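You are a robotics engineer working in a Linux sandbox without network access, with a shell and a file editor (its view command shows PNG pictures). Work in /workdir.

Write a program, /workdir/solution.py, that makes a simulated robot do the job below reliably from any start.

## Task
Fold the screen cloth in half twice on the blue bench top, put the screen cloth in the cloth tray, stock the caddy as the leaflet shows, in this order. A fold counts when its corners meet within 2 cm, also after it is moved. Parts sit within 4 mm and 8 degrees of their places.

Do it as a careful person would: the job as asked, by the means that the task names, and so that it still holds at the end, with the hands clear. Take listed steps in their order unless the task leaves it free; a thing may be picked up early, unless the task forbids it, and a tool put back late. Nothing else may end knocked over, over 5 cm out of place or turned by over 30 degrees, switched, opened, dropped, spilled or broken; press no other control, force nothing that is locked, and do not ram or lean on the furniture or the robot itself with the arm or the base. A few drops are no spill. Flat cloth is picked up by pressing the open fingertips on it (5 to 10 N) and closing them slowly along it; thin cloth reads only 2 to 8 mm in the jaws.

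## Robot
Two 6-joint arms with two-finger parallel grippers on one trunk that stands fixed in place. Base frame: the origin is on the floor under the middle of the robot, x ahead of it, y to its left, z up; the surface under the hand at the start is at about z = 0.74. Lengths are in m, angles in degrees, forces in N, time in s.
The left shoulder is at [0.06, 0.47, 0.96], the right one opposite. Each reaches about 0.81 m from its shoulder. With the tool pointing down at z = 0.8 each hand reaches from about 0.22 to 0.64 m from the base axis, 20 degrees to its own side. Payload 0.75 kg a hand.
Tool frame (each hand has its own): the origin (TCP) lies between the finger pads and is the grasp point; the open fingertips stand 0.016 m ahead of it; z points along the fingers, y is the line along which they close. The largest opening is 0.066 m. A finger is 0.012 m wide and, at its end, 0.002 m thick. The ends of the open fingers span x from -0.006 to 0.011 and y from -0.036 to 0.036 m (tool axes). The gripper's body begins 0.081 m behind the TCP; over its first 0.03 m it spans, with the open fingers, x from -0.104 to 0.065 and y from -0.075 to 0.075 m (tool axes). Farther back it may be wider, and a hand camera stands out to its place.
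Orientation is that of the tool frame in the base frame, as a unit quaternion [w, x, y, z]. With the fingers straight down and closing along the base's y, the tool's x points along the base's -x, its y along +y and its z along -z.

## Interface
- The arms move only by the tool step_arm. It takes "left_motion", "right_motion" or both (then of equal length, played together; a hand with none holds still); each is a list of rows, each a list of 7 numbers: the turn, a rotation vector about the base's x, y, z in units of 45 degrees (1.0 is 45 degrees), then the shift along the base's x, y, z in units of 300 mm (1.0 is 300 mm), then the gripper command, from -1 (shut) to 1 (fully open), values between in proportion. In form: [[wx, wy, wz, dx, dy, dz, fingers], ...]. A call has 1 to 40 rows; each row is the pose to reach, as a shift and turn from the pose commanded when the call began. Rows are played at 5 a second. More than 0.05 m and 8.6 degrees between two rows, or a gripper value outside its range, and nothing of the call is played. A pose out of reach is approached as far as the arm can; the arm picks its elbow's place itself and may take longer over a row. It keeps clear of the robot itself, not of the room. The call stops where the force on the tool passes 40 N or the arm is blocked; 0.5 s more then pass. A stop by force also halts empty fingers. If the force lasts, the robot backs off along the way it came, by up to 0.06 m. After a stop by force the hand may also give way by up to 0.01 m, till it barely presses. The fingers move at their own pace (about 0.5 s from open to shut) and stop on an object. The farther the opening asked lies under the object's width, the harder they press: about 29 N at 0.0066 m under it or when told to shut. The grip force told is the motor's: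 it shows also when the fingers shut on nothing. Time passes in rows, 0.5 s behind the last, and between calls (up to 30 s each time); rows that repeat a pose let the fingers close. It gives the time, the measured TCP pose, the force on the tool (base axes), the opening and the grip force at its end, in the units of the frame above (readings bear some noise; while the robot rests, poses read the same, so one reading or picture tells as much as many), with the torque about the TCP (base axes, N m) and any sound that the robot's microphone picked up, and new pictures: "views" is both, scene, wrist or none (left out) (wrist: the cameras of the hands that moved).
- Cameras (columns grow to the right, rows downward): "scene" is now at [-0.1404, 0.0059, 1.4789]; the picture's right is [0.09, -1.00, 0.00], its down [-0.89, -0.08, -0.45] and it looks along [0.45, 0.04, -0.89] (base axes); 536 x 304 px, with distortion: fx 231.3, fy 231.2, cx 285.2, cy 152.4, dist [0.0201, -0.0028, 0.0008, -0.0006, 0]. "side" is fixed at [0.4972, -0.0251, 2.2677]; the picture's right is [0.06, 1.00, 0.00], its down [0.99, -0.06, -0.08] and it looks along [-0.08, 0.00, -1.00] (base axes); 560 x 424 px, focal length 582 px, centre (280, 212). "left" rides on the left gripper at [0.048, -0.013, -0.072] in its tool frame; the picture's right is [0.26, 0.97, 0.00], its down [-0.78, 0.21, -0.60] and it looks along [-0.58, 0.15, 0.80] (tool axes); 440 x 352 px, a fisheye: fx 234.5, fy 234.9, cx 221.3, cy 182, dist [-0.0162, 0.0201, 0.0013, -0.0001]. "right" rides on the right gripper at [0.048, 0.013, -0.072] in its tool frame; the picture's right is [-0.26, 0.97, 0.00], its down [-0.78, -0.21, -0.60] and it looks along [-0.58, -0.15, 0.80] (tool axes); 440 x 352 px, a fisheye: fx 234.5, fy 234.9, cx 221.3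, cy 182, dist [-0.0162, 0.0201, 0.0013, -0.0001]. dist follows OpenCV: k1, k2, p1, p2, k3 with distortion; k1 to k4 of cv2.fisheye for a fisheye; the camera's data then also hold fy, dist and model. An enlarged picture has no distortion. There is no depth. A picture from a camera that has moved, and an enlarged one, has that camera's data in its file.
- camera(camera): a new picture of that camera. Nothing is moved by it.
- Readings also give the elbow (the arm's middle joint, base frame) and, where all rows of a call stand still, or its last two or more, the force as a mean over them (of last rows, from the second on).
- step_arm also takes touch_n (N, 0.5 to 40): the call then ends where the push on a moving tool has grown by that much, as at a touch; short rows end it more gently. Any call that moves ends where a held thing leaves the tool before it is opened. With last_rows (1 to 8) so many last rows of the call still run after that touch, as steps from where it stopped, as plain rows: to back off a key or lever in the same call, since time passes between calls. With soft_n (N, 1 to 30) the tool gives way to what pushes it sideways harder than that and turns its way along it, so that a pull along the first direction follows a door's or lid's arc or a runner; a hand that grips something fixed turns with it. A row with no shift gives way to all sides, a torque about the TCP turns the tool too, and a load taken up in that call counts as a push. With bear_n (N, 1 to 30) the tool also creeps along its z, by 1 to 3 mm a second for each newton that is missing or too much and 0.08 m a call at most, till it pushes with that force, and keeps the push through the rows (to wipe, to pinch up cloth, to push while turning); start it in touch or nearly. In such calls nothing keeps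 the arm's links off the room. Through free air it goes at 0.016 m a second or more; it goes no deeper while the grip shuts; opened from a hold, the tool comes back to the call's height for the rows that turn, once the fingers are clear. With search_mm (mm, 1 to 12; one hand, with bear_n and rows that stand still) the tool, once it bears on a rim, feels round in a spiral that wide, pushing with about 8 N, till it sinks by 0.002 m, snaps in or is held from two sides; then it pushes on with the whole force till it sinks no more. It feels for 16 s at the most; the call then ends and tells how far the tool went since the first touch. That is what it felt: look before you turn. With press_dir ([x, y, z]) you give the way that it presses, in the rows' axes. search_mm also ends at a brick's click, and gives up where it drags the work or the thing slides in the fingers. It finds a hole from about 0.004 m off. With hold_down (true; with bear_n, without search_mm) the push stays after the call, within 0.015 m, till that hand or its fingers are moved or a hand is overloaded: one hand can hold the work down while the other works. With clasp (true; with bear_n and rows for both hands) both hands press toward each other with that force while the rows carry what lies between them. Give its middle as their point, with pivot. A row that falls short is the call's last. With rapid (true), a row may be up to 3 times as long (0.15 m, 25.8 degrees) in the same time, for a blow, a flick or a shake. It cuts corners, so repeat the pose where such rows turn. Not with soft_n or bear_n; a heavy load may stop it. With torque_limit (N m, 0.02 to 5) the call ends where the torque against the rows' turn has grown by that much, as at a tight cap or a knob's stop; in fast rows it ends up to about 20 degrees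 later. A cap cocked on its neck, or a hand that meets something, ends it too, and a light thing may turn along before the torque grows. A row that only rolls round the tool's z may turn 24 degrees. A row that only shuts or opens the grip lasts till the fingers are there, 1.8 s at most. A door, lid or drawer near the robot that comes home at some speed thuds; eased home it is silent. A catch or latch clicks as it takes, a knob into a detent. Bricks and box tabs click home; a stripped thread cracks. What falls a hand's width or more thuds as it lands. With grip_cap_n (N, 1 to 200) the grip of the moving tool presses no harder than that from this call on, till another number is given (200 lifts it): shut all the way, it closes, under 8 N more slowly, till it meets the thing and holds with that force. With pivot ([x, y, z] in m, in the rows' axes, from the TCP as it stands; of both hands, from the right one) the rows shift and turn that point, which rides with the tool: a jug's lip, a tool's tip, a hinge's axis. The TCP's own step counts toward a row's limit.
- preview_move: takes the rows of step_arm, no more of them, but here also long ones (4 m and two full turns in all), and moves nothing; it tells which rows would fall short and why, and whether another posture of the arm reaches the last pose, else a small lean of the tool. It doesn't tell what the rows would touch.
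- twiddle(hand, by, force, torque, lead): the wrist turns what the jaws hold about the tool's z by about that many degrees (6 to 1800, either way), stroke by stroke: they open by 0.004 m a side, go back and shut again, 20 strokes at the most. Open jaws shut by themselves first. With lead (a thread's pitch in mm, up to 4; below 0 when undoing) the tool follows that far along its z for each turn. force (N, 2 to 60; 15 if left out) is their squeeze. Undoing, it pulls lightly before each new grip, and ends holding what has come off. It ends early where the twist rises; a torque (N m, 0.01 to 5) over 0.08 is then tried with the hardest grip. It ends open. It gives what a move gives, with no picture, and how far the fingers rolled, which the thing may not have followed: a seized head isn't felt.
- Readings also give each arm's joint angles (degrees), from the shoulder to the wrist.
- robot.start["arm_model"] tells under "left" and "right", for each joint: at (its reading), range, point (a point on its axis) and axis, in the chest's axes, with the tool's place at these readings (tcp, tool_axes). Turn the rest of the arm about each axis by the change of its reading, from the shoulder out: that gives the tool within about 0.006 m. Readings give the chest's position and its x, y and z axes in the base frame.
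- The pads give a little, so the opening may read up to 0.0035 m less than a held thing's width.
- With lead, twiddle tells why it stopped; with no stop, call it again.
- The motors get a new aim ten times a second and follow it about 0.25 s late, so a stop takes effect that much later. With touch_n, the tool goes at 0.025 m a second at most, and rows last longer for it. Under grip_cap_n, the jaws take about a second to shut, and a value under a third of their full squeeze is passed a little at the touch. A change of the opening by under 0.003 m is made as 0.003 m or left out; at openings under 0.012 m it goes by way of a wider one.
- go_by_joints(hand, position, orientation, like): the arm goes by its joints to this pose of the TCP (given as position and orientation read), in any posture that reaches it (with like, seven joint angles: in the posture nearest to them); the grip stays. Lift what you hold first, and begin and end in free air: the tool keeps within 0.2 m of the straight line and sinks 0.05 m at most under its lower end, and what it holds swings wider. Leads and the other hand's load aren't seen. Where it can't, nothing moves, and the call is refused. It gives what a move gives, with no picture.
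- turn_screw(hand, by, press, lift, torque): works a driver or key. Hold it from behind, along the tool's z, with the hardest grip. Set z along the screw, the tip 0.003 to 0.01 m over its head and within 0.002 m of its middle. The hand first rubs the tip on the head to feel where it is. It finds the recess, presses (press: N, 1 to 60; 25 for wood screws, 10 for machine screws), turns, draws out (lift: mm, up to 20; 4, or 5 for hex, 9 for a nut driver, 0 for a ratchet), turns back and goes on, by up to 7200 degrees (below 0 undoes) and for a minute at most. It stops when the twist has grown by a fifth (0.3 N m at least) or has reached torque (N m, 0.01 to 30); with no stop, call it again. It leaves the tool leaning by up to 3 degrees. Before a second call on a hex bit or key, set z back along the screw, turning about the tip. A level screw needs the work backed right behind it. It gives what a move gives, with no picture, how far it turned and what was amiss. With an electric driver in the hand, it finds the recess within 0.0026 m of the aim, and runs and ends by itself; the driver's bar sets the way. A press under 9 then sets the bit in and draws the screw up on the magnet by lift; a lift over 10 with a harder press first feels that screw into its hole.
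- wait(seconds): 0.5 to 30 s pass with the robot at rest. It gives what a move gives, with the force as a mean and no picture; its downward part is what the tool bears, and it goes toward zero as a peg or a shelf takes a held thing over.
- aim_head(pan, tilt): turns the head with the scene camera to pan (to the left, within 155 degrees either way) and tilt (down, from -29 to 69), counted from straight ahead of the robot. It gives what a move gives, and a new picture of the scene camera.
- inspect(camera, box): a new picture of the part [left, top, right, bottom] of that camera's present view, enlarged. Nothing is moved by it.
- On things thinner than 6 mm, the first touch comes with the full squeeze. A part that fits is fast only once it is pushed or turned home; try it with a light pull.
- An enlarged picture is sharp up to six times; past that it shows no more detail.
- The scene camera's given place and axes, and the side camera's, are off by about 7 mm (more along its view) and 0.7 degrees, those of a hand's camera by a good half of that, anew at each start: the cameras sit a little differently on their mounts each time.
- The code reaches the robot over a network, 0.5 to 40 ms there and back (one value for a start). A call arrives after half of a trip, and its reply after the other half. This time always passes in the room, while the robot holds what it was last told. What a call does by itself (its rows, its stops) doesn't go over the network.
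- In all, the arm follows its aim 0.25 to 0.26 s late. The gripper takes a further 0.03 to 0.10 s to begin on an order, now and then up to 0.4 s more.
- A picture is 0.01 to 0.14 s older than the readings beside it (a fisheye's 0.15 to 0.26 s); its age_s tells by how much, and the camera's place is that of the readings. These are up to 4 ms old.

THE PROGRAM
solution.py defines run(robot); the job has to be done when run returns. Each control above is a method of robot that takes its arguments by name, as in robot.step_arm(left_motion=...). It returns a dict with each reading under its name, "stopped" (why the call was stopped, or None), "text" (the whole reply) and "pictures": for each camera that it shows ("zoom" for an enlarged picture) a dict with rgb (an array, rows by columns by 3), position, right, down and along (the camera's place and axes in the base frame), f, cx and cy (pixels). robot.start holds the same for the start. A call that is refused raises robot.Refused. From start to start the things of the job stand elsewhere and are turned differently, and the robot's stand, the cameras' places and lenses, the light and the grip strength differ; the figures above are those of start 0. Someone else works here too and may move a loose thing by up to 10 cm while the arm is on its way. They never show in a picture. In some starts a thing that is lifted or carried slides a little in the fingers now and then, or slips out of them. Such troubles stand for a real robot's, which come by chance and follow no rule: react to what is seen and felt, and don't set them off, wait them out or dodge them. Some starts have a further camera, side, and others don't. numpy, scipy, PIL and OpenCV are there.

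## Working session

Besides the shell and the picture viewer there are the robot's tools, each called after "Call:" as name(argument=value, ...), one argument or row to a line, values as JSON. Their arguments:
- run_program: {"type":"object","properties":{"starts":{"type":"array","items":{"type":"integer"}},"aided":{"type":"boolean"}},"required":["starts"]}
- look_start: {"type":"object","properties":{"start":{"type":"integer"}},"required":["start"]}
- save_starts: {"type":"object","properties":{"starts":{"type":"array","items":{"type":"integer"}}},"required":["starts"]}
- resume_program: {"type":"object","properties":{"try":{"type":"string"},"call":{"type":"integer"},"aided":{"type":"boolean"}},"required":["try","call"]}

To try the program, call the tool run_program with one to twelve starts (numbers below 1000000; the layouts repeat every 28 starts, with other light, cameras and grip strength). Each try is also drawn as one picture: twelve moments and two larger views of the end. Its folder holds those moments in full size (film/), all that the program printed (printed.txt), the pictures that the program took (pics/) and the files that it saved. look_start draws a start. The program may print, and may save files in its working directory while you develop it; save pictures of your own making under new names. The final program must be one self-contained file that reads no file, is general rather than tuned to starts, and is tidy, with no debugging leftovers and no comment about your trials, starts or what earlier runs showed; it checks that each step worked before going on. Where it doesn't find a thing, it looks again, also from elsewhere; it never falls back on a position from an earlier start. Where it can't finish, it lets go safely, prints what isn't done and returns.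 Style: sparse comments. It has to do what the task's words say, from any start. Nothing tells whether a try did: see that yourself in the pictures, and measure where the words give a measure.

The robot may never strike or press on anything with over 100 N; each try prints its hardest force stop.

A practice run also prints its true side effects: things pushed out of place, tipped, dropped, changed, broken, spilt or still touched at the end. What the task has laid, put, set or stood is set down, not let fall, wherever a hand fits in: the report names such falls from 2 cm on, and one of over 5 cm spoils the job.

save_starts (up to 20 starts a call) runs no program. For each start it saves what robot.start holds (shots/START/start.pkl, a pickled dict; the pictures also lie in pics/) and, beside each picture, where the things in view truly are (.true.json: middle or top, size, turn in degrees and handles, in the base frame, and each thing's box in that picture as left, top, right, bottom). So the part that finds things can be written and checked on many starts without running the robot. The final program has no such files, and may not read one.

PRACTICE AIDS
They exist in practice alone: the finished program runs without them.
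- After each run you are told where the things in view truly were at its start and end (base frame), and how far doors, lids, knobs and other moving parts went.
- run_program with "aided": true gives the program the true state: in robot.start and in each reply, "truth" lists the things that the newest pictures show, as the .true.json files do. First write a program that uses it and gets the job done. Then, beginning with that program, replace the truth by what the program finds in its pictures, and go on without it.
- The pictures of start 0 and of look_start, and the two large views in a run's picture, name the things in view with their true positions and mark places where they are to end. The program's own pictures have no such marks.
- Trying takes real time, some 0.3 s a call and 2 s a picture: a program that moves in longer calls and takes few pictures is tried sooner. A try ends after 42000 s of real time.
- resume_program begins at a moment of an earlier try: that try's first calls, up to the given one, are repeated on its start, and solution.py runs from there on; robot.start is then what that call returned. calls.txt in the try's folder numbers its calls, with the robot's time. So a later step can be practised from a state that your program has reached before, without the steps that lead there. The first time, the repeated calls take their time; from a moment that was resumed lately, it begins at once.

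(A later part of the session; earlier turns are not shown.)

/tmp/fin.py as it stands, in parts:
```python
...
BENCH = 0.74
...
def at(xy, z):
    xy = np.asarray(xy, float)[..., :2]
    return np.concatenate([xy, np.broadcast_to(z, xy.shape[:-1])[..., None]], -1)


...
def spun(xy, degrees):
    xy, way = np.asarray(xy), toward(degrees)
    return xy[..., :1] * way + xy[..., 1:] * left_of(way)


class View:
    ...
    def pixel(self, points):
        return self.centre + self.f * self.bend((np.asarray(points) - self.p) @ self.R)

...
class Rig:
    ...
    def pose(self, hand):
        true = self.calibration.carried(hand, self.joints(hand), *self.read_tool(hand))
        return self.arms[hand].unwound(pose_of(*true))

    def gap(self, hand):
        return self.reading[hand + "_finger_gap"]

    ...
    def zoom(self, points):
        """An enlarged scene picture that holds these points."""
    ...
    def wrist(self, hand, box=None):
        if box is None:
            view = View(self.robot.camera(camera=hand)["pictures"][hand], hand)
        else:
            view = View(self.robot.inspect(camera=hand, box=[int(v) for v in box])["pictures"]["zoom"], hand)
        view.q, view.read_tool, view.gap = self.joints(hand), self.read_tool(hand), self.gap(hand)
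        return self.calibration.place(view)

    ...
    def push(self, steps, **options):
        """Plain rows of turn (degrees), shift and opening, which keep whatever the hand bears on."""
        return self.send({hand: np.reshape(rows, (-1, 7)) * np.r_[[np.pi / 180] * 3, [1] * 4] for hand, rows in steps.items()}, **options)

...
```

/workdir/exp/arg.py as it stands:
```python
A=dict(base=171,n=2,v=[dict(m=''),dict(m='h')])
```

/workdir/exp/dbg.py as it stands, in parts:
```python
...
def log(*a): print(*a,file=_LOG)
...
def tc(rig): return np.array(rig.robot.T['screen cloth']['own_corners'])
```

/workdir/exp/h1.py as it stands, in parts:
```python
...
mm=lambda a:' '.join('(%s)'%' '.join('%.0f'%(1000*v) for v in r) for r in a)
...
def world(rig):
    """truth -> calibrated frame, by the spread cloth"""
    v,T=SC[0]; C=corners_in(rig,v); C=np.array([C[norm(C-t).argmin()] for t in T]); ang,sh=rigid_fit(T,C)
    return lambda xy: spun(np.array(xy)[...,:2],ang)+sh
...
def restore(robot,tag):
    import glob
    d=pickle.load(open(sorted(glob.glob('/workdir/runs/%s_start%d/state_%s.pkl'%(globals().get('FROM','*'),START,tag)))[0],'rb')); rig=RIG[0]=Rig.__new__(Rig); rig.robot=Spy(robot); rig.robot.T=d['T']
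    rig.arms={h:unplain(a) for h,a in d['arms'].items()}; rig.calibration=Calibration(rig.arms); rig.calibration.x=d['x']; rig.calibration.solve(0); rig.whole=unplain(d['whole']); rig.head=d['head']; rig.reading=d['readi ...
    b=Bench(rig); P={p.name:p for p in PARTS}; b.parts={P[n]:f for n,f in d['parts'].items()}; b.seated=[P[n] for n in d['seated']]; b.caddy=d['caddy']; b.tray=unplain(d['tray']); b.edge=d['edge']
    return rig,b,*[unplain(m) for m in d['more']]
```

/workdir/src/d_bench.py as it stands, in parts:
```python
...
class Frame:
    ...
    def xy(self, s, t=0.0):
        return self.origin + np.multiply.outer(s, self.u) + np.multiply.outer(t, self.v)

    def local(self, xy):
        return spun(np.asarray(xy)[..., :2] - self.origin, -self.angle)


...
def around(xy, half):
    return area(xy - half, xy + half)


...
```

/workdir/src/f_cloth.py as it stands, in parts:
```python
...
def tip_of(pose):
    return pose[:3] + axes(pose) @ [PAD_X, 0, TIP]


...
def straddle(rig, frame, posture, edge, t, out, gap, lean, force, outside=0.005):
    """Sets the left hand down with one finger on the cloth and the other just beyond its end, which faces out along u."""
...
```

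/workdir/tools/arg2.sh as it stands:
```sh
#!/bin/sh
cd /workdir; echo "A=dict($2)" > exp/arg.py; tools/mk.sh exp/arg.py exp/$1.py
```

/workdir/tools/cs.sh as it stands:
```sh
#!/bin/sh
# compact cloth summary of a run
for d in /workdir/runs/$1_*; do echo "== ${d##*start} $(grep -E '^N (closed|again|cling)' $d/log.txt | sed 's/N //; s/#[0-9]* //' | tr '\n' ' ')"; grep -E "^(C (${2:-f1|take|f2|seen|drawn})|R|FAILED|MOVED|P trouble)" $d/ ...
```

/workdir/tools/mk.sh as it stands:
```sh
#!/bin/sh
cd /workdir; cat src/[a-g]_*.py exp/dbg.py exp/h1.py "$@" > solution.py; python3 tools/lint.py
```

Call:
run_program(
  starts=[364,365,366,367,368,369,370,371,372,373,374,375],
  aided=true,
)

```text
start 364: the program ran to its end; ended at 250 s after 151 calls; force stops 0; side effects: none; picture: runs/173_start364/film.png
truly, at the start (base frame, m): screen cloth middle [0.464, 0.05, 0.741], its own corners [[0.311, 0.196, 0.741], [0.317, -0.102, 0.741], [0.616, -0.091, 0.742], [0.608, 0.198, 0.741]], 100% lying open; blue bench top top [0.585, 0.025, 0.74], turned -90.0 degrees; cloth tray inside top [0.435, 0.36, 0.744], turned -90.0 degrees; cleaning caddy middle [0.556, -0.33, 0.754], turned -74.0 degrees; solvent bottle middle [0.334, -0.441, 0.793], turned -14.0 degrees; screen spray middle [0.368, -0.203, 0.794], turned -9.0 degrees; finger cot tube middle [0.37, -0.274, 0.775], turned 73.0 degrees; air blower middle [0.42, -0.138, 0.794], turned -169.0 degrees; swab tube middle [0.403, -0.399, 0.783], turned 125.0 degrees; lens brush middle [0.353, -0.151, 0.78], turned 36.0 degrees; inspection torch middle [0.256, -0.43, 0.782], turned -157.0 degrees; sticker tub middle [0.292, -0.26, 0.769], turned 70.0 degrees; cloth tray middle [0.435, 0.36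, 0.752], turned -90.0 degrees
truly, at the end (base frame, m): screen cloth middle [0.428, 0.386, 0.748], its own corners [[0.493, 0.309, 0.747], [0.492, 0.309, 0.757], [0.49, 0.315, 0.76], [0.486, 0.312, 0.745]], 26% lying open; blue bench top top [0.585, 0.025, 0.74], turned -90.0 degrees; cloth tray inside top [0.435, 0.36, 0.744], turned -90.0 degrees; cleaning caddy middle [0.556, -0.33, 0.754], turned -74.0 degrees; solvent bottle middle [0.334, -0.441, 0.793], turned -14.0 degrees; screen spray middle [0.368, -0.203, 0.794], turned -9.0 degrees; finger cot tube middle [0.37, -0.274, 0.775], turned 73.0 degrees; air blower middle [0.32, -0.351, 0.794], turned 173.0 degrees; swab tube middle [0.403, -0.399, 0.783], turned 125.0 degrees; lens brush middle [0.353, -0.151, 0.78], turned 36.0 degrees; inspection torch middle [0.256, -0.43, 0.782], turned -157.0 degrees; sticker tub middle [0.292, -0.26, 0.769], turned 70.0 degrees; cloth tray middle [0.435, 0.36, 0.752], turned -90.0 degrees; red lead middle [0.392, -0.915, 0.742]
Stopped: end. Not done: x.

start 365: the program ran to its end; ended at 254 s after 177 calls; force stops 0; side effects: none; picture: runs/173_start365/film.png
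truly, at the start (base frame, m): screen cloth middle [0.454, 0.068, 0.741], its own corners [[0.282, 0.191, 0.741], [0.33, -0.103, 0.741], [0.624, -0.05, 0.742], [0.576, 0.234, 0.741]], 100% lying open; blue bench top top [0.585, 0.025, 0.74], turned -90.0 degrees; cloth tray inside top [0.435, 0.36, 0.744], turned -90.0 degrees; cleaning caddy middle [0.59, -0.249, 0.754], turned -90.0 degrees; solvent bottle middle [0.393, -0.485, 0.793], turned -72.0 degrees; screen spray middle [0.276, -0.143, 0.794], turned -8.0 degrees; finger cot tube middle [0.443, -0.179, 0.775], turned 6.0 degrees; air blower middle [0.414, -0.249, 0.794], turned -133.0 degrees; swab tube middle [0.472, -0.348, 0.783], turned 159.0 degrees; lens brush middle [0.32, -0.318, 0.78], turned 58.0 degrees; inspection torch middle [0.305, -0.407, 0.782], turned 4.0 degrees; sticker tub middle [0.323, -0.252, 0.769], turned -159.0 degrees; cloth tray middle [0.435, 0.36, 0.752], turned -90.0 degrees; leaflet middle [0.777, -0.223, 0.873], turned -90.0 degrees
truly, at the end (base frame, m): screen cloth middle [0.432, 0.383, 0.749], its own corners [[0.516, 0.335, 0.746], [0.52, 0.329, 0.753], [0.518, 0.34, 0.752], [0.507, 0.335, 0.745]], 26% lying open; blue bench top top [0.585, 0.025, 0.74], turned -90.0 degrees; cloth tray inside top [0.435, 0.36, 0.744], turned -90.0 degrees; cleaning caddy middle [0.59, -0.249, 0.754], turned -90.0 degrees; solvent bottle middle [0.393, -0.485, 0.793], turned -72.0 degrees; screen spray middle [0.276, -0.143, 0.794], turned -8.0 degrees; finger cot tube middle [0.443, -0.179, 0.775], turned 6.0 degrees; air blower middle [0.414, -0.249, 0.794], turned -133.0 degrees; swab tube middle [0.472, -0.348, 0.783], turned 159.0 degrees; lens brush middle [0.32, -0.318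, 0.78], turned 58.0 degrees; inspection torch middle [0.305, -0.407, 0.782], turned 4.0 degrees; sticker tub middle [0.323, -0.252, 0.769], turned -159.0 degrees; cloth tray middle [0.435, 0.36, 0.752], turned -90.0 degrees; red lead middle [0.392, -0.915, 0.742]
Stopped: end. Not done: x.

start 366: the program ran to its end; ended at 279 s after 201 calls; force stops 0; side effects: none; picture: runs/173_start366/film.png
truly, at the start (base frame, m): screen cloth middle [0.481, -0.008, 0.741], its own corners [[0.313, 0.12, 0.741], [0.352, -0.175, 0.741], [0.647, -0.131, 0.742], [0.608, 0.155, 0.741]], 100% lying open; blue bench top top [0.585, -0.025, 0.74], turned -90.0 degrees; cloth tray inside top [0.435, 0.31, 0.744], turned -90.0 degrees; cleaning caddy middle [0.577, -0.279, 0.754], turned -90.0 degrees; solvent bottle middle [0.414, -0.362, 0.793], turned -158.0 degrees; screen spray middle [0.302, -0.279, 0.794], turned 130.0 degrees; finger cot tube middle [0.563, -0.492, 0.775], turned -1.0 degrees; air blower middle [0.291, -0.413, 0.794], turned 99.0 degrees; swab tube middle [0.467, -0.485, 0.783], turned -121.0 degrees; lens brush middle [0.429, -0.276, 0.78], turned -69.0 degrees; inspection torch middle [0.362, -0.579, 0.782], turned 43.0 degrees; sticker tub middle [0.374, -0.206, 0.769], turned -63.0 degrees; cloth tray middle [0.435, 0.31, 0.752], turned -90.0 degrees; leaflet middle [0.817, -0.284, 0.873], turned -89.0 degrees
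truly, at the end (base frame, m): screen cloth middle [0.424, 0.323, 0.749], its own corners [[0.512, 0.281, 0.745], [0.514, 0.273, 0.753], [0.515, 0.29, 0.749], [0.499, 0.275, 0.745]], 26% lying open; blue bench top top [0.585, -0.025, 0.74], turned -90.0 degrees; cloth tray inside top [0.435, 0.31, 0.744], turned -90.0 degrees; cleaning caddy middle [0.577, -0.279, 0.754], turned -90.0 degrees; solvent bottle middle [0.414, -0.362, 0.793], turned -158.0 degrees; screen spray middle [0.302, -0.279, 0.794], turned 130.0 degrees; finger cot tube middle [0.563, -0.492, 0.775], turned -1.0 degrees; air blower middle [0.291, -0.413, 0.794], turned 99.0 degrees; swab tube middle [0.467, -0.485, 0.783], turned -121.0 degrees; lens brush middle [0.429, -0.276, 0.78], turned -69.0 degrees; inspection torch middle [0.362, -0.579, 0.782], turned 43.0 degrees; sticker tub middle [0.374, -0.206, 0.769], turned -63.0 degrees; cloth tray middle [0.435, 0.31, 0.752], turned -90.0 degrees
Stopped: end. Not done: x.

start 367: the program ran to its end; ended at 219 s after 143 calls; force stops 0; side effects: none; picture: runs/173_start367/film.png
truly, at the start (base frame, m): screen cloth middle [0.457, 0.018, 0.741], its own corners [[0.303, 0.163, 0.741], [0.311, -0.135, 0.741], [0.61, -0.122, 0.742], [0.6, 0.167, 0.741]], 100% lying open; blue bench top top [0.585, -0.025, 0.74], turned -90.0 degrees; cloth tray inside top [0.435, 0.31, 0.744], turned -90.0 degrees; cleaning caddy middle [0.546, -0.325, 0.754], turned -91.0 degrees; solvent bottle middle [0.39, -0.497, 0.793], turned -140.0 degrees; screen spray middle [0.364, -0.224, 0.794], turned -172.0 degrees; finger cot tube middle [0.261, -0.328, 0.775], turned -76.0 degrees; air blower middle [0.297, -0.207,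 0.794], turned 120.0 degrees; swab tube middle [0.43, -0.283, 0.783], turned -7.0 degrees; lens brush middle [0.446, -0.42, 0.78], turned -14.0 degrees; inspection torch middle [0.323, -0.293, 0.782], turned -31.0 degrees; sticker tub middle [0.348, -0.408, 0.769], turned 25.0 degrees; cloth tray middle [0.435, 0.31, 0.752], turned -90.0 degrees
truly, at the end (base frame, m): screen cloth middle [0.432, 0.319, 0.748], its own corners [[0.505, 0.253, 0.746], [0.504, 0.249, 0.756], [0.503, 0.261, 0.76], [0.498, 0.252, 0.745]], 26% lying open; blue bench top top [0.585, -0.025, 0.74], turned -90.0 degrees; cloth tray inside top [0.435, 0.31, 0.744], turned -90.0 degrees; cleaning caddy middle [0.546, -0.325, 0.754], turned -91.0 degrees; solvent bottle middle [0.39, -0.497, 0.793], turned -140.0 degrees; screen spray middle [0.364, -0.224, 0.794], turned -172.0 degrees; finger cot tube middle [0.261, -0.328, 0.775], turned -76.0 degrees; air blower middle [0.297, -0.207, 0.794], turned 120.0 degrees; swab tube middle [0.43, -0.283, 0.783], turned -7.0 degrees; lens brush middle [0.446, -0.42, 0.78], turned -14.0 degrees; inspection torch middle [0.323, -0.293, 0.782], turned -31.0 degrees; sticker tub middle [0.348, -0.408, 0.769], turned 25.0 degrees; cloth tray middle [0.435, 0.31, 0.752], turned -90.0 degrees
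Stopped: end. Not done: x.

start 368: the program ran to its end; ended at 253 s after 158 calls; force stops 0; side effects: none; picture: runs/173_start368/film.png
truly, at the start (base frame, m): screen cloth middle [0.408, 0.162, 0.741], its own corners [[0.249, 0.301, 0.741], [0.268, 0.004, 0.741], [0.566, 0.028, 0.742], [0.545, 0.316, 0.741]], 100% lying open; blue bench top top [0.535, 0.125, 0.74], turned -90.0 degrees; cloth tray inside top [0.385, 0.46, 0.744], turned -90.0 degrees; cleaning caddy middle [0.465, -0.237, 0.754], turned -92.0 degrees; solvent bottle middle [0.212, -0.112, 0.793], turned -21.0 degrees; screen spray middle [0.48, -0.032, 0.794], turned -90.0 degrees; finger cot tube middle [0.293, -0.414, 0.775], turned 147.0 degrees; air blower middle [0.338, -0.203, 0.794], turned -84.0 degrees; swab tube middle [0.289, -0.329, 0.783], turned 60.0 degrees; lens brush middle [0.314, -0.14, 0.78], turned -93.0 degrees; inspection torch middle [0.256, -0.038, 0.782], turned 156.0 degrees; sticker tub middle [0.225, -0.371, 0.769], turned -43.0 degrees; leaflet middle [0.702, -0.089, 0.873], turned -78.0 degrees; cloth tray middle [0.385, 0.46, 0.752], turned -90.0 degrees
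truly, at the end (base frame, m): screen cloth middle [0.379, 0.482, 0.748], its own corners [[0.455, 0.417, 0.746], [0.452, 0.413, 0.755], [0.451, 0.42, 0.759], [0.448, 0.418, 0.745]], 26% lying open; blue bench top top [0.535, 0.125, 0.74], turned -90.0 degrees; cloth tray inside top [0.385, 0.46, 0.744], turned -90.0 degrees; cleaning caddy middle [0.465, -0.237, 0.754], turned -92.0 degrees; solvent bottle middle [0.212, -0.112, 0.793], turned -21.0 degrees; screen spray middle [0.576, -0.409, 0.794], turned -132.0 degrees; finger cot tube middle [0.293, -0.414, 0.775], turned 147.0 degrees; air blower middle [0.338, -0.203, 0.794], turned -84.0 degrees; swab tube middle [0.289, -0.329, 0.783], turned 60.0 degrees; lens brush middle [0.314, -0.14, 0.78], turned -93.0 degrees; inspection torch middle [0.256, -0.038, 0.782], turned 156.0 degrees; sticker tub middle [0.225, -0.371, 0.769], turned -43.0 degrees; cloth tray middle [0.385, 0.46, 0.752], turned -90.0 degrees; red lead middle [0.342, -0.815, 0.742]; red power plug middle [0.49, -0.78, 0.745], turned -90.0 degrees; red usb plug middle [0.488, -0.85, 0.744], turned -90.0 degrees
Stopped: end. Not done: x.

start 369: the program ran to its end; ended at 264 s after 171 calls; force stops 0; side effects: none; picture: runs/173_start369/film.png
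truly, at the start (base frame, m): screen cloth middle [0.521, -0.015, 0.741], its own corners [[0.369, 0.131, 0.741], [0.374, -0.166, 0.741], [0.672, -0.156, 0.742], [0.665, 0.132, 0.741]], 100% lying open; blue bench top top [0.635, -0.025, 0.74], turned -90.0 degrees; cloth tray inside top [0.485, 0.31, 0.744], turned -90.0 degrees; cleaning caddy middle [0.605, -0.385, 0.754], turned -91.0 degrees; solvent bottle middle [0.486, -0.205, 0.793], turned -89.0 degrees; screen spray middle [0.385, -0.201, 0.794], turned -32.0 degrees; finger cot tube middle [0.404, -0.441, 0.775], turned -43.0 degrees; air blower middle [0.486, -0.333, 0.794], turned 82.0 degrees; swab tube middle [0.344, -0.476, 0.783], turned 170.0 degrees; lens brush middle [0.526, -0.542, 0.78], turned -161.0 degrees; inspection torch middle [0.494, -0.4, 0.782], turned 153.0 degrees; sticker tub middle [0.381, -0.376, 0.769], turned -63.0 degrees; cloth tray middle [0.485, 0.31, 0.752], turned -90.0 degrees
truly, at the end (base frame, m): screen cloth middle [0.481, 0.33, 0.748], its own corners [[0.558, 0.28, 0.746], [0.551, 0.281, 0.75], [0.57, 0.278, 0.754], [0.545, 0.278, 0.745]], 27% lying open; blue bench top top [0.635, -0.025, 0.74], turned -90.0 degrees; cloth tray inside top [0.485, 0.31, 0.744], turned -90.0 degrees; cleaning caddy middle [0.605, -0.385, 0.754], turned -91.0 degrees; solvent bottle middle [0.397, -0.289, 0.793], turned -92.0 degrees; screen spray middle [0.385, -0.201, 0.794], turned -32.0 degrees; finger cot tube middle [0.404, -0.441, 0.775], turned -43.0 degrees; air blower middle [0.486, -0.333, 0.794], turned 82.0 degrees; swab tube middle [0.344, -0.476, 0.783], turned 170.0 degrees; lens brush middle [0.526, -0.542, 0.78], turned -161.0 degrees; inspection torch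 middle [0.494, -0.4, 0.782], turned 153.0 degrees; sticker tub middle [0.381, -0.376, 0.769], turned -63.0 degrees; cloth tray middle [0.485, 0.31, 0.752], turned -90.0 degrees
Stopped: end. Not done: x.

start 370: the program ran to its end; ended at 255 s after 159 calls; force stops 0; side effects: none; picture: runs/173_start370/film.png
truly, at the start (base frame, m): screen cloth middle [0.444, 0.119, 0.741], its own corners [[0.29, 0.263, 0.741], [0.299, -0.034, 0.741], [0.597, -0.02, 0.742], [0.587, 0.268, 0.741]], 100% lying open; blue bench top top [0.585, 0.075, 0.74], turned -90.0 degrees; cloth tray inside top [0.435, 0.41, 0.744], turned -90.0 degrees; cleaning caddy middle [0.524, -0.254, 0.754], turned -99.0 degrees; solvent bottle middle [0.371, -0.22, 0.793], turned -8.0 degrees; screen spray middle [0.424, -0.088, 0.794], turned -69.0 degrees; finger cot tube middle [0.331, -0.1, 0.775], turned 79.0 degrees; air blower middle [0.31, -0.399, 0.794], turned 13.0 degrees; swab tube middle [0.398, -0.156, 0.783], turned -130.0 degrees; lens brush middle [0.26, -0.294, 0.78], turned 160.0 degrees; inspection torch middle [0.283, -0.069, 0.782], turned -93.0 degrees; sticker tub middle [0.288, -0.167, 0.769], turned 164.0 degrees
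truly, at the end (base frame, m): screen cloth middle [0.435, 0.434, 0.748], its own corners [[0.503, 0.361, 0.747], [0.502, 0.363, 0.759], [0.499, 0.365, 0.76], [0.498, 0.364, 0.745]], 25% lying open; blue bench top top [0.585, 0.075, 0.74], turned -90.0 degrees; cloth tray inside top [0.435, 0.41, 0.744], turned -90.0 degrees; cleaning caddy middle [0.524, -0.254, 0.754], turned -99.0 degrees; solvent bottle middle [0.371, -0.22, 0.793], turned -8.0 degrees; screen spray middle [0.378, -0.315, 0.794], turned -90.0 degrees; finger cot tube middle [0.331, -0.1, 0.775], turned 79.0 degrees; air blower middle [0.31, -0.399, 0.794], turned 13.0 degrees; swab tube middle [0.398, -0.156, 0.783], turned -130.0 degrees; lens brush middle [0.26, -0.294, 0.78], turned 160.0 degrees; inspection torch middle [0.283, -0.069, 0.782], turned -93.0 degrees; sticker tub middle [0.288, -0.167, 0.769], turned 164.0 degrees; cloth tray middle [0.435, 0.41, 0.752], turned -90.0 degrees; red lead middle [0.392, -0.865, 0.742]; red power plug middle [0.54, -0.83, 0.745], turned -90.0 degrees
Stopped: end. Not done: x.

start 371: the program ran to its end; ended at 251 s after 174 calls; force stops 0; side effects: none; picture: runs/173_start371/film.png
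truly, at the start (base frame, m): screen cloth middle [0.418, 0.014, 0.741], its own corners [[0.25, 0.142, 0.741], [0.289, -0.153, 0.741], [0.584, -0.109, 0.742], [0.545, 0.177, 0.741]], 100% lying open; blue bench top top [0.535, -0.025, 0.74], turned -90.0 degrees; cloth tray inside top [0.385, 0.31, 0.744], turned -90.0 degrees; cleaning caddy middle [0.491, -0.402, 0.754], turned -100.0 degrees; solvent bottle middle [0.251, -0.336, 0.793], turned -157.0 degrees; screen spray middle [0.341, -0.402, 0.794], turned 72.0 degrees; finger cot tube middle [0.331, -0.223, 0.775], turned -139.0 degrees; air blower middle [0.351, -0.326, 0.794], turned -103.0 degrees; swab tube middle [0.206, -0.4, 0.783], turned 161.0 degrees; lens brush middle [0.498, -0.223, 0.78], turned -71.0 degrees; inspection torch middle [0.243, -0.488, 0.782], turned -122.0 degrees; sticker tub middle [0.27, -0.187, 0.769], turned 3.0 degrees; cloth tray middle [0.385, 0.31, 0.752], turned -90.0 degrees
truly, at the end (base frame, m): screen cloth middle [0.387, 0.336, 0.748], its own corners [[0.455, 0.265, 0.747], [0.453, 0.266, 0.756], [0.456, 0.272, 0.76], [0.452, 0.269, 0.745]], 26% lying open; blue bench top top [0.535, -0.025, 0.74], turned -90.0 degrees; cloth tray inside top [0.385, 0.31, 0.744], turned -90.0 degrees; cleaning caddy middle [0.491, -0.402, 0.754], turned -100.0 degrees; solvent bottle middle [0.251, -0.336, 0.793], turned -157.0 degrees; screen spray middle [0.341, -0.402, 0.794], turned 72.0 degrees; finger cot tube middle [0.331, -0.223, 0.775], turned -139.0 degrees; air blower middle [0.351, -0.326, 0.794], turned -103.0 degrees; swab tube middle [0.206, -0.4, 0.783], turned 161.0 degrees; lens brush middle [0.498, -0.223, 0.78], turned -71.0 degrees; inspection torch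 middle [0.243, -0.488, 0.782], turned -122.0 degrees; sticker tub middle [0.27, -0.187, 0.769], turned 3.0 degrees; cloth tray middle [0.385, 0.31, 0.752], turned -90.0 degrees
Stopped: end. Not done: x.

start 372: the program ran to its end; ended at 261 s after 157 calls; force stops 0; side effects: none; picture: runs/173_start372/film.png
truly, at the start (base frame, m): screen cloth middle [0.482, 0.098, 0.741], its own corners [[0.336, 0.251, 0.741], [0.329, -0.047, 0.741], [0.627, -0.049, 0.742], [0.632, 0.239, 0.741]], 99% lying open; blue bench top top [0.585, 0.075, 0.74], turned -90.0 degrees; cloth tray inside top [0.435, 0.41, 0.744], turned -90.0 degrees; cleaning caddy middle [0.576, -0.251, 0.754], turned -91.0 degrees; solvent bottle middle [0.423, -0.086, 0.793], turned 175.0 degrees; screen spray middle [0.421, -0.44, 0.794], turned -120.0 degrees; finger cot tube middle [0.366, -0.113, 0.775], turned -18.0 degrees; air blower middle [0.34, -0.398, 0.794], turned -88.0 degrees; swab tube middle [0.439, -0.245, 0.783], turned -105.0 degrees; lens brush middle [0.369, -0.183, 0.78], turned 39.0 degrees; inspection torch middle [0.273, -0.37, 0.782], turned 85.0 degrees; sticker tub middle [0.3, -0.183, 0.769], turned -180.0 degrees; leaflet middle [0.784, -0.128, 0.873], turned -96.0 degrees; cloth tray middle [0.435, 0.41, 0.752], turned -90.0 degrees
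truly, at the end (base frame, m): screen cloth middle [0.431, 0.43, 0.748], its own corners [[0.511, 0.369, 0.747], [0.507, 0.367, 0.756], [0.506, 0.37, 0.758], [0.508, 0.372, 0.745]], 26% lying open; blue bench top top [0.585, 0.075, 0.74], turned -90.0 degrees; cloth tray inside top [0.435, 0.41, 0.744], turned -90.0 degrees; cleaning caddy middle [0.576, -0.251, 0.754], turned -91.0 degrees; solvent bottle middle [0.346, -0.263, 0.793], turned 164.0 degrees; screen spray middle [0.421, -0.44, 0.794], turned -120.0 degrees; finger cot tube middle [0.366, -0.113, 0.775], turned -18.0 degrees; air blower middle [0.34, -0.398, 0.794], turned -88.0 degrees; swab tube middle [0.439, -0.245, 0.783], turned -105.0 degrees; lens brush middle [0.369, -0.183, 0.78], turned 39.0 degrees; inspection torch middle [0.273, -0.37, 0.782], turned 85.0 degrees; sticker tub middle [0.3, -0.183, 0.769], turned -180.0 degrees; cloth tray middle [0.435, 0.41, 0.752], turned -90.0 degrees; red lead middle [0.392, -0.865, 0.742]; red power plug middle [0.54, -0.83, 0.745], turned -90.0 degrees
Stopped: end. Not done: x.

start 373: the program ran to its end; ended at 220 s after 142 calls; force stops 0; side effects: none; picture: runs/173_start373/film.png
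truly, at the start (base frame, m): screen cloth middle [0.484, 0.059, 0.741], its own corners [[0.342, 0.216, 0.741], [0.327, -0.082, 0.741], [0.625, -0.092, 0.742], [0.638, 0.196, 0.741]], 100% lying open; blue bench top top [0.585, 0.025, 0.74], turned -90.0 degrees; cloth tray inside top [0.435, 0.36, 0.744], turned -90.0 degrees; cleaning caddy middle [0.507, -0.409, 0.754], turned -89.0 degrees; solvent bottle middle [0.352, -0.357, 0.793], turned -1.0 degrees; screen spray middle [0.339, -0.222, 0.794], turned 50.0 degrees; finger cot tube middle [0.291, -0.343, 0.775], turned -10.0 degrees; air blower middle [0.602, -0.226, 0.794], turned 103.0 degrees; swab tube middle [0.274, -0.485, 0.783], turned -42.0 degrees; lens brush middle [0.284, -0.113, 0.78], turned 97.0 degrees; inspection torch middle [0.351, -0.512, 0.782], turned 6.0 degrees; sticker tub middle [0.36, -0.143, 0.769], turned -89.0 degrees
truly, at the end (base frame, m): screen cloth middle [0.434, 0.375, 0.749], its own corners [[0.51, 0.315, 0.746], [0.509, 0.304, 0.757], [0.511, 0.321, 0.758], [0.5, 0.31, 0.746]], 26% lying open; blue bench top top [0.585, 0.025, 0.74], turned -90.0 degrees; cloth tray inside top [0.435, 0.36, 0.744], turned -90.0 degrees; cleaning caddy middle [0.507, -0.409, 0.754], turned -89.0 degrees; solvent bottle middle [0.352, -0.357, 0.793], turned -1.0 degrees; screen spray middle [0.339, -0.222, 0.794], turned 50.0 degrees; finger cot tube middle [0.291, -0.343, 0.775], turned -10.0 degrees; air blower middle [0.602, -0.226, 0.794], turned 103.0 degrees; swab tube middle [0.274, -0.485, 0.783], turned -42.0 degrees; lens brush middle [0.284, -0.113, 0.78], turned 97.0 degrees; inspection torch middle [0.351, -0.512, 0.782], turned 6.0 degrees; sticker tub middle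 [0.36, -0.143, 0.769], turned -89.0 degrees; cloth tray middle [0.435, 0.36, 0.752], turned -90.0 degrees; red lead middle [0.392, -0.915, 0.742]
Stopped: end. Not done: x.

start 374: the program ran to its end; ended at 223 s after 147 calls; force stops 0; side effects: none; picture: runs/173_start374/film.png
truly, at the start (base frame, m): screen cloth middle [0.427, 0.119, 0.741], its own corners [[0.254, 0.241, 0.741], [0.304, -0.053, 0.741], [0.598, 0.002, 0.742], [0.548, 0.286, 0.741]], 100% lying open; blue bench top top [0.585, 0.075, 0.74], turned -90.0 degrees; cloth tray inside top [0.435, 0.41, 0.744], turned -90.0 degrees; cleaning caddy middle [0.546, -0.3, 0.754], turned 111.0 degrees; solvent bottle middle [0.306, -0.212, 0.793], turned 126.0 degrees; screen spray middle [0.442, -0.128, 0.794], turned 157.0 degrees; finger cot tube middle [0.386, -0.201, 0.775], turned 99.0 degrees; air blower middle [0.305, -0.398, 0.794], turned 1.0 degrees; swab tube middle [0.361, -0.3, 0.783], turned -80.0 degrees; lens brush middle [0.324, -0.114, 0.78], turned -101.0 degrees; inspection torch middle [0.319, -0.469, 0.782], turned -78.0 degrees; sticker tub middle [0.269, -0.044, 0.769], turned -130.0 degrees
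truly, at the end (base frame, m): screen cloth middle [0.434, 0.435, 0.748], its own corners [[0.5, 0.36, 0.747], [0.501, 0.363, 0.76], [0.5, 0.368, 0.761], [0.496, 0.364, 0.745]], 26% lying open; blue bench top top [0.585, 0.075, 0.74], turned -90.0 degrees; cloth tray inside top [0.435, 0.41, 0.744], turned -90.0 degrees; cleaning caddy middle [0.546, -0.3, 0.754], turned 111.0 degrees; solvent bottle middle [0.306, -0.212, 0.793], turned 126.0 degrees; screen spray middle [0.442, -0.128, 0.794], turned 157.0 degrees; finger cot tube middle [0.386, -0.201, 0.775], turned 99.0 degrees; air blower middle [0.305, -0.398, 0.794], turned 1.0 degrees; swab tube middle [0.361, -0.3, 0.783], turned -80.0 degrees; lens brush middle [0.324, -0.114, 0.78], turned -101.0 degrees; inspection torch middle [0.319, -0.469, 0.782], turned -78.0 degrees; sticker tub middle [0.269, -0.044, 0.769], turned -130.0 degrees; cloth tray middle [0.435, 0.41, 0.752], turned -90.0 degrees; red lead middle [0.392, -0.865, 0.742]; red power plug middle [0.54, -0.83, 0.745], turned -90.0 degrees
Stopped: end. Not done: x.

start 375: the program ran to its end; ended at 222 s after 144 calls; force stops 0; side effects: none; picture: runs/173_start375/film.png
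truly, at the start (base frame, m): screen cloth middle [0.395, 0.195, 0.741], its own corners [[0.235, 0.333, 0.741], [0.256, 0.036, 0.741], [0.554, 0.062, 0.742], [0.531, 0.35, 0.741]], 100% lying open; blue bench top top [0.535, 0.175, 0.74], turned -90.0 degrees; cloth tray inside top [0.385, 0.51, 0.744], turned -90.0 degrees; cleaning caddy middle [0.422, -0.049, 0.754], turned -177.0 degrees; solvent bottle middle [0.464, -0.297, 0.793], turned -41.0 degrees; screen spray middle [0.249, -0.109, 0.794], turned -102.0 degrees; finger cot tube middle [0.285, -0.393, 0.775], turned -169.0 degrees; air blower middle [0.25, -0.183, 0.794], turned -151.0 degrees; swab tube middle [0.261, -0.28, 0.783], turned -174.0 degrees; lens brush middle [0.224, -0.006, 0.78], turned 94.0 degrees; inspection torch middle [0.389, -0.315, 0.782], turned -103.0 degrees; sticker tub middle [0.361, -0.199, 0.769], turned 160.0 degrees
truly, at the end (base frame, m): screen cloth middle [0.384, 0.527, 0.748], its own corners [[0.46, 0.469, 0.746], [0.463, 0.457, 0.757], [0.464, 0.472, 0.758], [0.454, 0.47, 0.745]], 27% lying open; blue bench top top [0.535, 0.175, 0.74], turned -90.0 degrees; cloth tray inside top [0.385, 0.51, 0.744], turned -90.0 degrees; cleaning caddy middle [0.422, -0.049, 0.754], turned -177.0 degrees; solvent bottle middle [0.464, -0.297, 0.793], turned -41.0 degrees; screen spray middle [0.249, -0.109, 0.794], turned -102.0 degrees; finger cot tube middle [0.285, -0.393, 0.775], turned -169.0 degrees; air blower middle [0.25, -0.183, 0.794], turned -151.0 degrees; swab tube middle [0.261, -0.28, 0.783], turned -174.0 degrees; lens brush middle [0.224, -0.006, 0.78], turned 94.0 degrees; inspection torch middle [0.389, -0.315, 0.782], turned -103.0 degrees; sticker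 tub middle [0.361, -0.199, 0.769], turned 160.0 degrees; cloth tray middle [0.385, 0.51, 0.752], turned -90.0 degrees; red lead middle [0.342, -0.765, 0.742]; red power plug middle [0.49, -0.73, 0.745], turned -90.0 degrees; red usb plug middle [0.488, -0.8, 0.744], turned -90.0 degrees
Stopped: end. Not done: x.
```

```bash
cd /workdir && tools/cs.sh 173 'f1|take|seen|drawn' 118 | sed 's/| parts.*//'
```

```text
== 364 closed 6.2 cling [0. 0.] 
f1 #69 (2 10 1) (1 5 2) (152 56) (-144 67) [-144.8 71.8] [156.6 67.4] [nan 3.7]
take #81 (1 9 1) (-0 4 3) (137 51) (-112 65) 5.1 26.9
seen #114 (2 9 1) (3 7 12) (-1 3 15) max 16 c3 (136 51 0) [137.6 60.8] [-3.5 -8.8] 0.0 6.7
seen #145 (3 7 2) (3 6 12) (-3 4 15) max 16 c3 (70 52 4) [71 63.3] [-6 -4.8] 0.0 6.3
FAILED #147 end
R cloth max 16 xy 8 off (-7 26 4) 
== 365 closed 5.0 cling [0.4 0. ] 
f1 #59 (3 6 1) (3 5 2) (145 64) (-154 64) [-153 70.3] [150.2 71.3] [nan 0.9]
take #71 (-6 17 -1) (-0 7 6) (127 67) (-119 62) 4.6 26.9
seen #104 (-4 14 0) (11 14 10) (-1 9 16) max 20 c3 (127 68 0) [138.1 83.4] [-11.5 -6.8] 10.5 5.6
seen #136 (-1 10 1) (5 13 10) (-11 9 15) max 21 c3 (69 65 4) [76.3 77.5] [-17.3 -3 ] 6.3 12.8
drawn #159 (0 10 1) (6 14 9) (-9 12 10) max 18 c3 (48 70 4) [58 83] [-15.3 -1.8]
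seen #171 (0 9 1) (6 13 8) (-5 11 7) max 16 c3 (48 71 4) [57.5 83.8] [-11 -2.5] 6.3 6.6
FAILED #173 end
R cloth max 16 xy 14 off (-3 23 5) 
== 366 closed 5.6 cling [1.  0.4] cling [1. 0.] cling [0.9 0. ] 
f1 #58 (2 8 1) (1 4 2) (152 51) (-145 62) [-144.7 65.9] [155.5 60.6] [nan 9.1]
take #71 (-9 23 -1) (-1 4 6) (136 49) (-110 60) 4.7 25.4
seen #126 (-6 16 -1) (4 13 8) (-8 11 14) max 20 c3 (137 49 1) [141.1 67.9] [-11.5 -8 ] 11.5 6.1
seen #160 (-7 14 0) (1 14 10) (-16 14 15) max 26 c3 (78 60 4) [80.3 75 ] [-17.5 -3.5] 6.9 12.7
drawn #183 (-7 13 0) (1 15 8) (-12 14 7) max 20 c3 (57 66 4) [62 79.5] [-12.5 -1.8]
seen #195 (-6 13 0) (2 15 8) (-15 16 4) max 22 c3 (56 64 4) [60.8 79.3] [-11.3 -3.5] 6.9 6.4
FAILED #197 end
R cloth max 22 xy 22 off (-11 13 5) 
== 367 closed 4.6 cling [0.1 0. ] 
f1 #57 (4 4 1) (3 3 0) (150 61) (-148 65) [-147.1 69.8] [155.7 67.2] [nan 6.3]
take #70 (-4 11 2) (-1 4 6) (132 64) (-113 64) 4.6 26.9
seen #106 (-4 9 2) (5 7 11) (-4 5 15) max 16 c3 (131 65 0) [134.9 75.2] [-8.3 -7 ] 3.3 7.2
seen #137 (-1 7 1) (3 6 11) (-9 5 15) max 18 c3 (79 64 4) [81.8 74 ] [-10.8 -4.8] 2.0 9.5
FAILED #139 end
R cloth max 18 xy 12 off (-3 9 4) 
== 368 closed 9.6 again 6.2 cling [0. 0.] 
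f1 #73 (3 8 1) (1 3 2) (146 62) (-152 65) [-152.2 69.3] [150.4 70.6] [nan 3]
take #88 (0 8 0) (-1 -1 13) (105 68) (-146 66) 6.2 54.1
seen #121 (0 9 1) (10 7 10) (3 6 15) max 16 c3 (105 68 0) [112.3 77.7] [-6.8 -4.5] 6.3 2.8
seen #152 (1 7 1) (5 4 10) (-2 3 14) max 14 c3 (62 64 4) [67.5 73.5] [-6 -7] 3.8 5.2
FAILED #154 end
R cloth max 14 xy 7 off (-6 22 4) 
== 369 closed 6.0 cling [1. 0.] cling [0.6 0. ] 
f1 #81 (2 12 1) (20 -7 1) (152 50) (-146 62) [-145.5 67.2] [155 63.3] [nan 7]
take #94 (-3 17 -1) (2 -13 13) (98 55) (-148 60) 4.2 64.0
seen #132 (1 11 1) (-3 2 8) (-0 16 13) max 21 c3 (98 56 0) [110 72.8] [-11.5 -1.5] 12.5 3.1
seen #165 (-2 13 1) (-3 6 5) (-0 25 9) max 27 c3 (53 60 4) [67.3 84.3] [-12.3 -1.3] 7.5 7.2
FAILED #167 end
R cloth max 27 xy 25 off (-4 20 4) 
== 370 closed 9.2 again 4.9 cling [0. 0.] 
f1 #72 (4 8 1) (3 5 2) (151 52) (-147 65) [-147 69.7] [156.3 61.2] [nan 11]
take #87 (3 7 1) (-0 5 4) (74 46) (-176 62) 3.8 89.7
seen #121 (3 7 2) (3 8 14) (2 2 16) max 16 c3 (74 46 0) [78.3 54.9] [-2 -7.3] 0.0 4.7
seen #153 (3 5 2) (1 4 14) (-1 1 15) max 15 c3 (68 64 4) [71 71.3] [-4 -7.8] 0.0 6.2
FAILED #155 end
R cloth max 15 xy 6 off (0 24 4) 
== 371 closed 7.8 again 5.8 cling [0. 0.] 
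f1 #55 (4 5 1) (3 4 2) (149 61) (-148 65) [-149.1 69.7] [155.5 67.7] [nan 5.8]
take #70 (1 6 0) (-0 2 6) (125 64) (-120 64) 3.7 34.0
seen #103 (1 6 2) (1 1 11) (-5 1 15) max 16 c3 (125 64 0) [124.3 70.3] [-6 -6.5] 0.0 6.9
seen #135 (2 4 1) (1 0 11) (-9 2 15) max 18 c3 (77 67 4) [79.5 73 ] [-12.5 -5 ] 0.0 12.7
drawn #158 (3 3 2) (2 1 13) (-10 1 25) max 27 c3 (65 68 4) [69 74] [-16.8 -2.8]
seen #168 (4 3 2) (3 1 11) (-3 4 15) max 16 c3 (64 68 4) [68 73.8] [-8.5 -2.5] 0.0 8.5
FAILED #170 end
R cloth max 16 xy 7 off (2 26 4) 
== 372 closed 9.5 again 7.0 cling [0. 0.] 
f1 #70 (4 3 2) (3 3 2) (147 60) (-151 64) [-151 67.9] [153.1 63.9] [nan 8.7]
take #85 (2 2 2) (-0 1 8) (120 65) (-126 65) 4.2 34.0
seen #119 (2 3 2) (11 -4 11) (6 -5 14) max 16 c3 (118 69 0) [129 72.6] [-5 -9.5] 4.5 6.8
seen #151 (3 3 2) (5 -1 11) (2 -2 13) max 13 c3 (59 74 4) [65.3 78.8] [-3.3 -7.8] 2.7 4.9
FAILED #153 end
R cloth max 13 xy 5 off (-4 20 4) 
== 373 closed 4.8 cling [0.6 0. ] 
f1 #57 (3 5 1) (2 7 2) (151 61) (-147 64) [-146.4 70.9] [155.6 67.5] [nan 6.2]
take #69 (-10 14 -1) (-1 7 7) (128 62) (-119 63) 4.8 34.0
seen #103 (-6 12 1) (14 10 9) (2 9 13) max 22 c3 (127 62 0) [139.3 73 ] [-11 -2.3] 12.5 2.4
seen #136 (-5 10 0) (6 9 11) (-11 11 12) max 20 c3 (71 66 5) [76.8 78 ] [-16 -1.5] 7.5 10.9
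FAILED #138 end
R cloth max 20 xy 17 off (-1 15 5) 
== 374 closed 7.0 cling [0. 0.] 
f1 #61 (4 7 1) (1 5 2) (150 55) (-148 62) [-148.1 67.4] [154.1 63.5] [nan 7.3]
take #74 (2 7 1) (-1 5 4) (81 53) (-169 60) 4.4 82.0
seen #109 (2 7 1) (-0 9 14) (-3 5 15) max 17 c3 (81 53 0) [83.4 61 ] [-4.5 -3.3] 0.0 4.5
seen #141 (4 4 2) (1 5 15) (-4 4 16) max 17 c3 (65 62 4) [70.8 69.3] [-9.8 -4 ] 0.0 9.8
FAILED #143 end
R cloth max 17 xy 8 off (-1 25 4) 
== 375 closed 5.0 cling [0. 0.] 
f1 #59 (2 7 1) (1 2 2) (145 63) (-153 65) [-152.7 68 ] [148.9 71.7] [nan 1.4]
take #71 (-2 9 -1) (0 2 6) (122 69) (-125 62) 4.3 33.1
seen #103 (-1 10 1) (11 11 17) (1 8 20) max 23 c3 (122 70 0) [136.7 81.3] [-14.8 -3 ] 12.5 6.0
seen #138 (1 6 1) (13 9 12) (-2 10 13) max 20 c3 (62 67 4) [76 76.5] [-15.8 0.3] 7.5 11.0
FAILED #140 end
R cloth max 20 xy 16 off (-1 17 4) 
```

```bash
cd /workdir && for d in runs/173_*; do echo "${d##*start} $(grep -E '^N land' $d/log.txt | head -n -1 | sed 's/N land #[0-9]* //' | tr '\n' ';') | $(grep -E '^N closed' $d/log.txt | cut -d' ' -f4) | $(grep -E '^C take' $d/log.txt | cut -d' ' -f4-6) | $(grep -E '^N plan' $d/log.txt | tail -1| cut -c12-40)"; done
```

```text
364 [-4.3  2.9] None 5.1 3.1; | 6.2 | (1 9 1) | [407.   84.2] -3.2 19.0 []
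365 [-5.   4.2] None 4.0 3.0; | 5.0 | (-6 17 -1) | [407.  102.6] -3.2 17.9 []
366 [-4.9  4.3] None 3.1 2.9; | 5.6 | (-9 23 -1) | [407.   60.3] -4.8 16.9 []
367 [-5.3  3.1] None 4.3 3.0; | 4.6 | (-4 11 2) | [407.   59.7] -3.2 17.4 []
368 [-4.2  3.3] None 4.3 2.8; | 9.6 | (0 8 0) | [422.  114.4] 7.6 5.3 []
369 [-4.3  4. ] None 3.6 2.7; | 6.0 | (-3 17 -1) | [441.   69.6] 0.0 12.4 []
370 [-4.4  5. ] -4.8 2.4 2.8; | 9.2 | (3 7 1) | [460.  121.5] 5.8 13.8 []
371 [-4.9  2.5] None 4.4 3.2; | 7.8 | (1 6 0) | [411.   62.8] 0.0 17.4 []
372 [-4.7  4.4] None 3.7 2.8; | 9.5 | (2 2 2) | [411.   96.7] 0.0 19.0 []
373 [-4.6  4. ] None 4.5 2.9; | 4.8 | (-10 14 -1) | [411.  99.] 0.0 19.3 []
374 [-4.6  4.5] -4.7 2.8 2.7; | 7.0 | (2 7 1) | [452.  111.2] 6.0 15.7 []
375 [-4.4  3.4] None 3.9 3.1; | 5.0 | (-2 9 -1) | [407.  137.7] 2.8 7.2 []
```

```bash
cd /workdir && grep -H "SAVE strip" runs/173_*/log.txt | sed 's/runs.//; s/.log.txt:SAVE strip//' | tr '\n' ';'
cat > exp/e59.py <<'E'
FROM='173'
RUN=int(os.getcwd().split('/')[-1].split('_')[0])
if 'v' in A: A=dict(A,**A['v'][((RUN-A['base'])//A.get('n',3))%len(A['v'])])
def tips(rig,tag):
    v=rig.wrist('left'); p=v.pixel(tip_of(rig.pose('left'))); h=85
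    z=rig.wrist('left',[p[0]-h*1.25,p[1]-h*1.1,p[0]+h*1.25,p[1]+h*.9]); cv2.imwrite('t_%s.png'%tag,z.rgb[...,::-1].astype(np.uint8))
def run(robot):
    rig,bench,frame,corner=restore(robot,'strip'); gap=A.get('gap',0.044); inset=A.get('inset',0.014)
    def tell(tag):
        rig.zoom(around(frame.xy(0.0),0.2)); Q=tc(rig)[[3,0,1,2]]; L=np.c_[frame.local(world(rig)(Q)),Q[:,2]-0.741]; p=rig.pose('left'); g=rig.gap('left')
        s=frame.local(tip_of(p)); log(tag,'c3c0c1c2',mm(L),'rear %.1f front %.1f t %.1f z %.1f roll %.1f'%((s[0]-g/2)*1000,(s[0]+g/2)*1000,s[1]*1000,(tip_of(p)[2]-BENCH)*1000,p[5]),np.round(np.r_[spun(np.array(rig.reading['left_force'][:2]),-frame.angle),rig.reading['left_force'][2]]))
    tell('0')
    straddle(rig, frame, open_corner, corner[0], corner[1] - inset, -1, gap, A.get('lean',2.4), A.get('force',9),A.get('outside',0.005))
    tell('l'); tips(rig,'0'); last=np.zeros(3); way=frame.u; lead=A.get('lead',0.005)
    for k in range(5):
        steps=[]
        for part in (0.2*k+0.1,0.2*k+0.2): steps.append([0,0,0,*(at(way*(gap/2*part+lead*min(1,3*part)),0)-last),gap*(1-part)])
        last=last+steps[-1][3:6]; rig.push({'left':steps},grip_cap_n=20); tell(str(k+1)); tips(rig,str(k+1))
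E
tools/arg2.sh e59 ""
```

```text
173_start364 73;173_start365 63;173_start366 62;173_start367 61;173_start368 77;173_start369 85;173_start370 76;173_start371 59;173_start372 74;173_start373 61;173_start374 65;173_start375 63;
```

Call:
resume_program(
  try="173_start373",
  call=61,
  aided=true,
)

```text
start 373: the program ran to its end; ended at 120 s after 30 calls; force stops 0; side effects: cs cloth is still touched; picture: runs/174_start373/film.png
truly, at the start (base frame, m): screen cloth middle [0.484, 0.059, 0.741], its own corners [[0.342, 0.216, 0.741], [0.327, -0.082, 0.741], [0.625, -0.092, 0.742], [0.638, 0.196, 0.741]], 100% lying open; blue bench top top [0.585, 0.025, 0.74], turned -90.0 degrees; cloth tray inside top [0.435, 0.36, 0.744], turned -90.0 degrees; cleaning caddy middle [0.507, -0.409, 0.754], turned -89.0 degrees; solvent bottle middle [0.352, -0.357, 0.793], turned -1.0 degrees; screen spray middle [0.339, -0.222, 0.794], turned 50.0 degrees; finger cot tube middle [0.291, -0.343, 0.775], turned -10.0 degrees; air blower middle [0.602, -0.226, 0.794], turned 103.0 degrees; swab tube middle [0.274, -0.485, 0.783], turned -42.0 degrees; lens brush middle [0.284, -0.113, 0.78], turned 97.0 degrees; inspection torch middle [0.351, -0.512, 0.782], turned 6.0 degrees; sticker tub middle [0.36, -0.143, 0.769], turned -89.0 degrees
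truly, at the end (base frame, m): screen cloth middle [0.413, 0.095, 0.743], its own corners [[0.556, 0.169, 0.742], [0.302, 0.162, 0.748], [0.303, 0.154, 0.741], [0.56, 0.158, 0.742]], 48% lying open; blue bench top top [0.585, 0.025, 0.74], turned -90.0 degrees; cloth tray inside top [0.435, 0.36, 0.744], turned -90.0 degrees; cleaning caddy middle [0.507, -0.409, 0.754], turned -89.0 degrees; solvent bottle middle [0.352, -0.357, 0.793], turned -1.0 degrees; screen spray middle [0.339, -0.222, 0.794], turned 50.0 degrees; finger cot tube middle [0.291, -0.343, 0.775], turned -10.0 degrees; air blower middle [0.602, -0.226, 0.794], turned 103.0 degrees; swab tube middle [0.274, -0.485, 0.783], turned -42.0 degrees; lens brush middle [0.284, -0.113, 0.78], turned 97.0 degrees; inspection torch middle [0.351, -0.512, 0.782], turned 6.0 degrees; sticker tub middle [0.36, -0.143, 0.769], turned -89.0 degrees; cloth tray middle [0.435, 0.36, 0.752], turned -90.0 degrees
```

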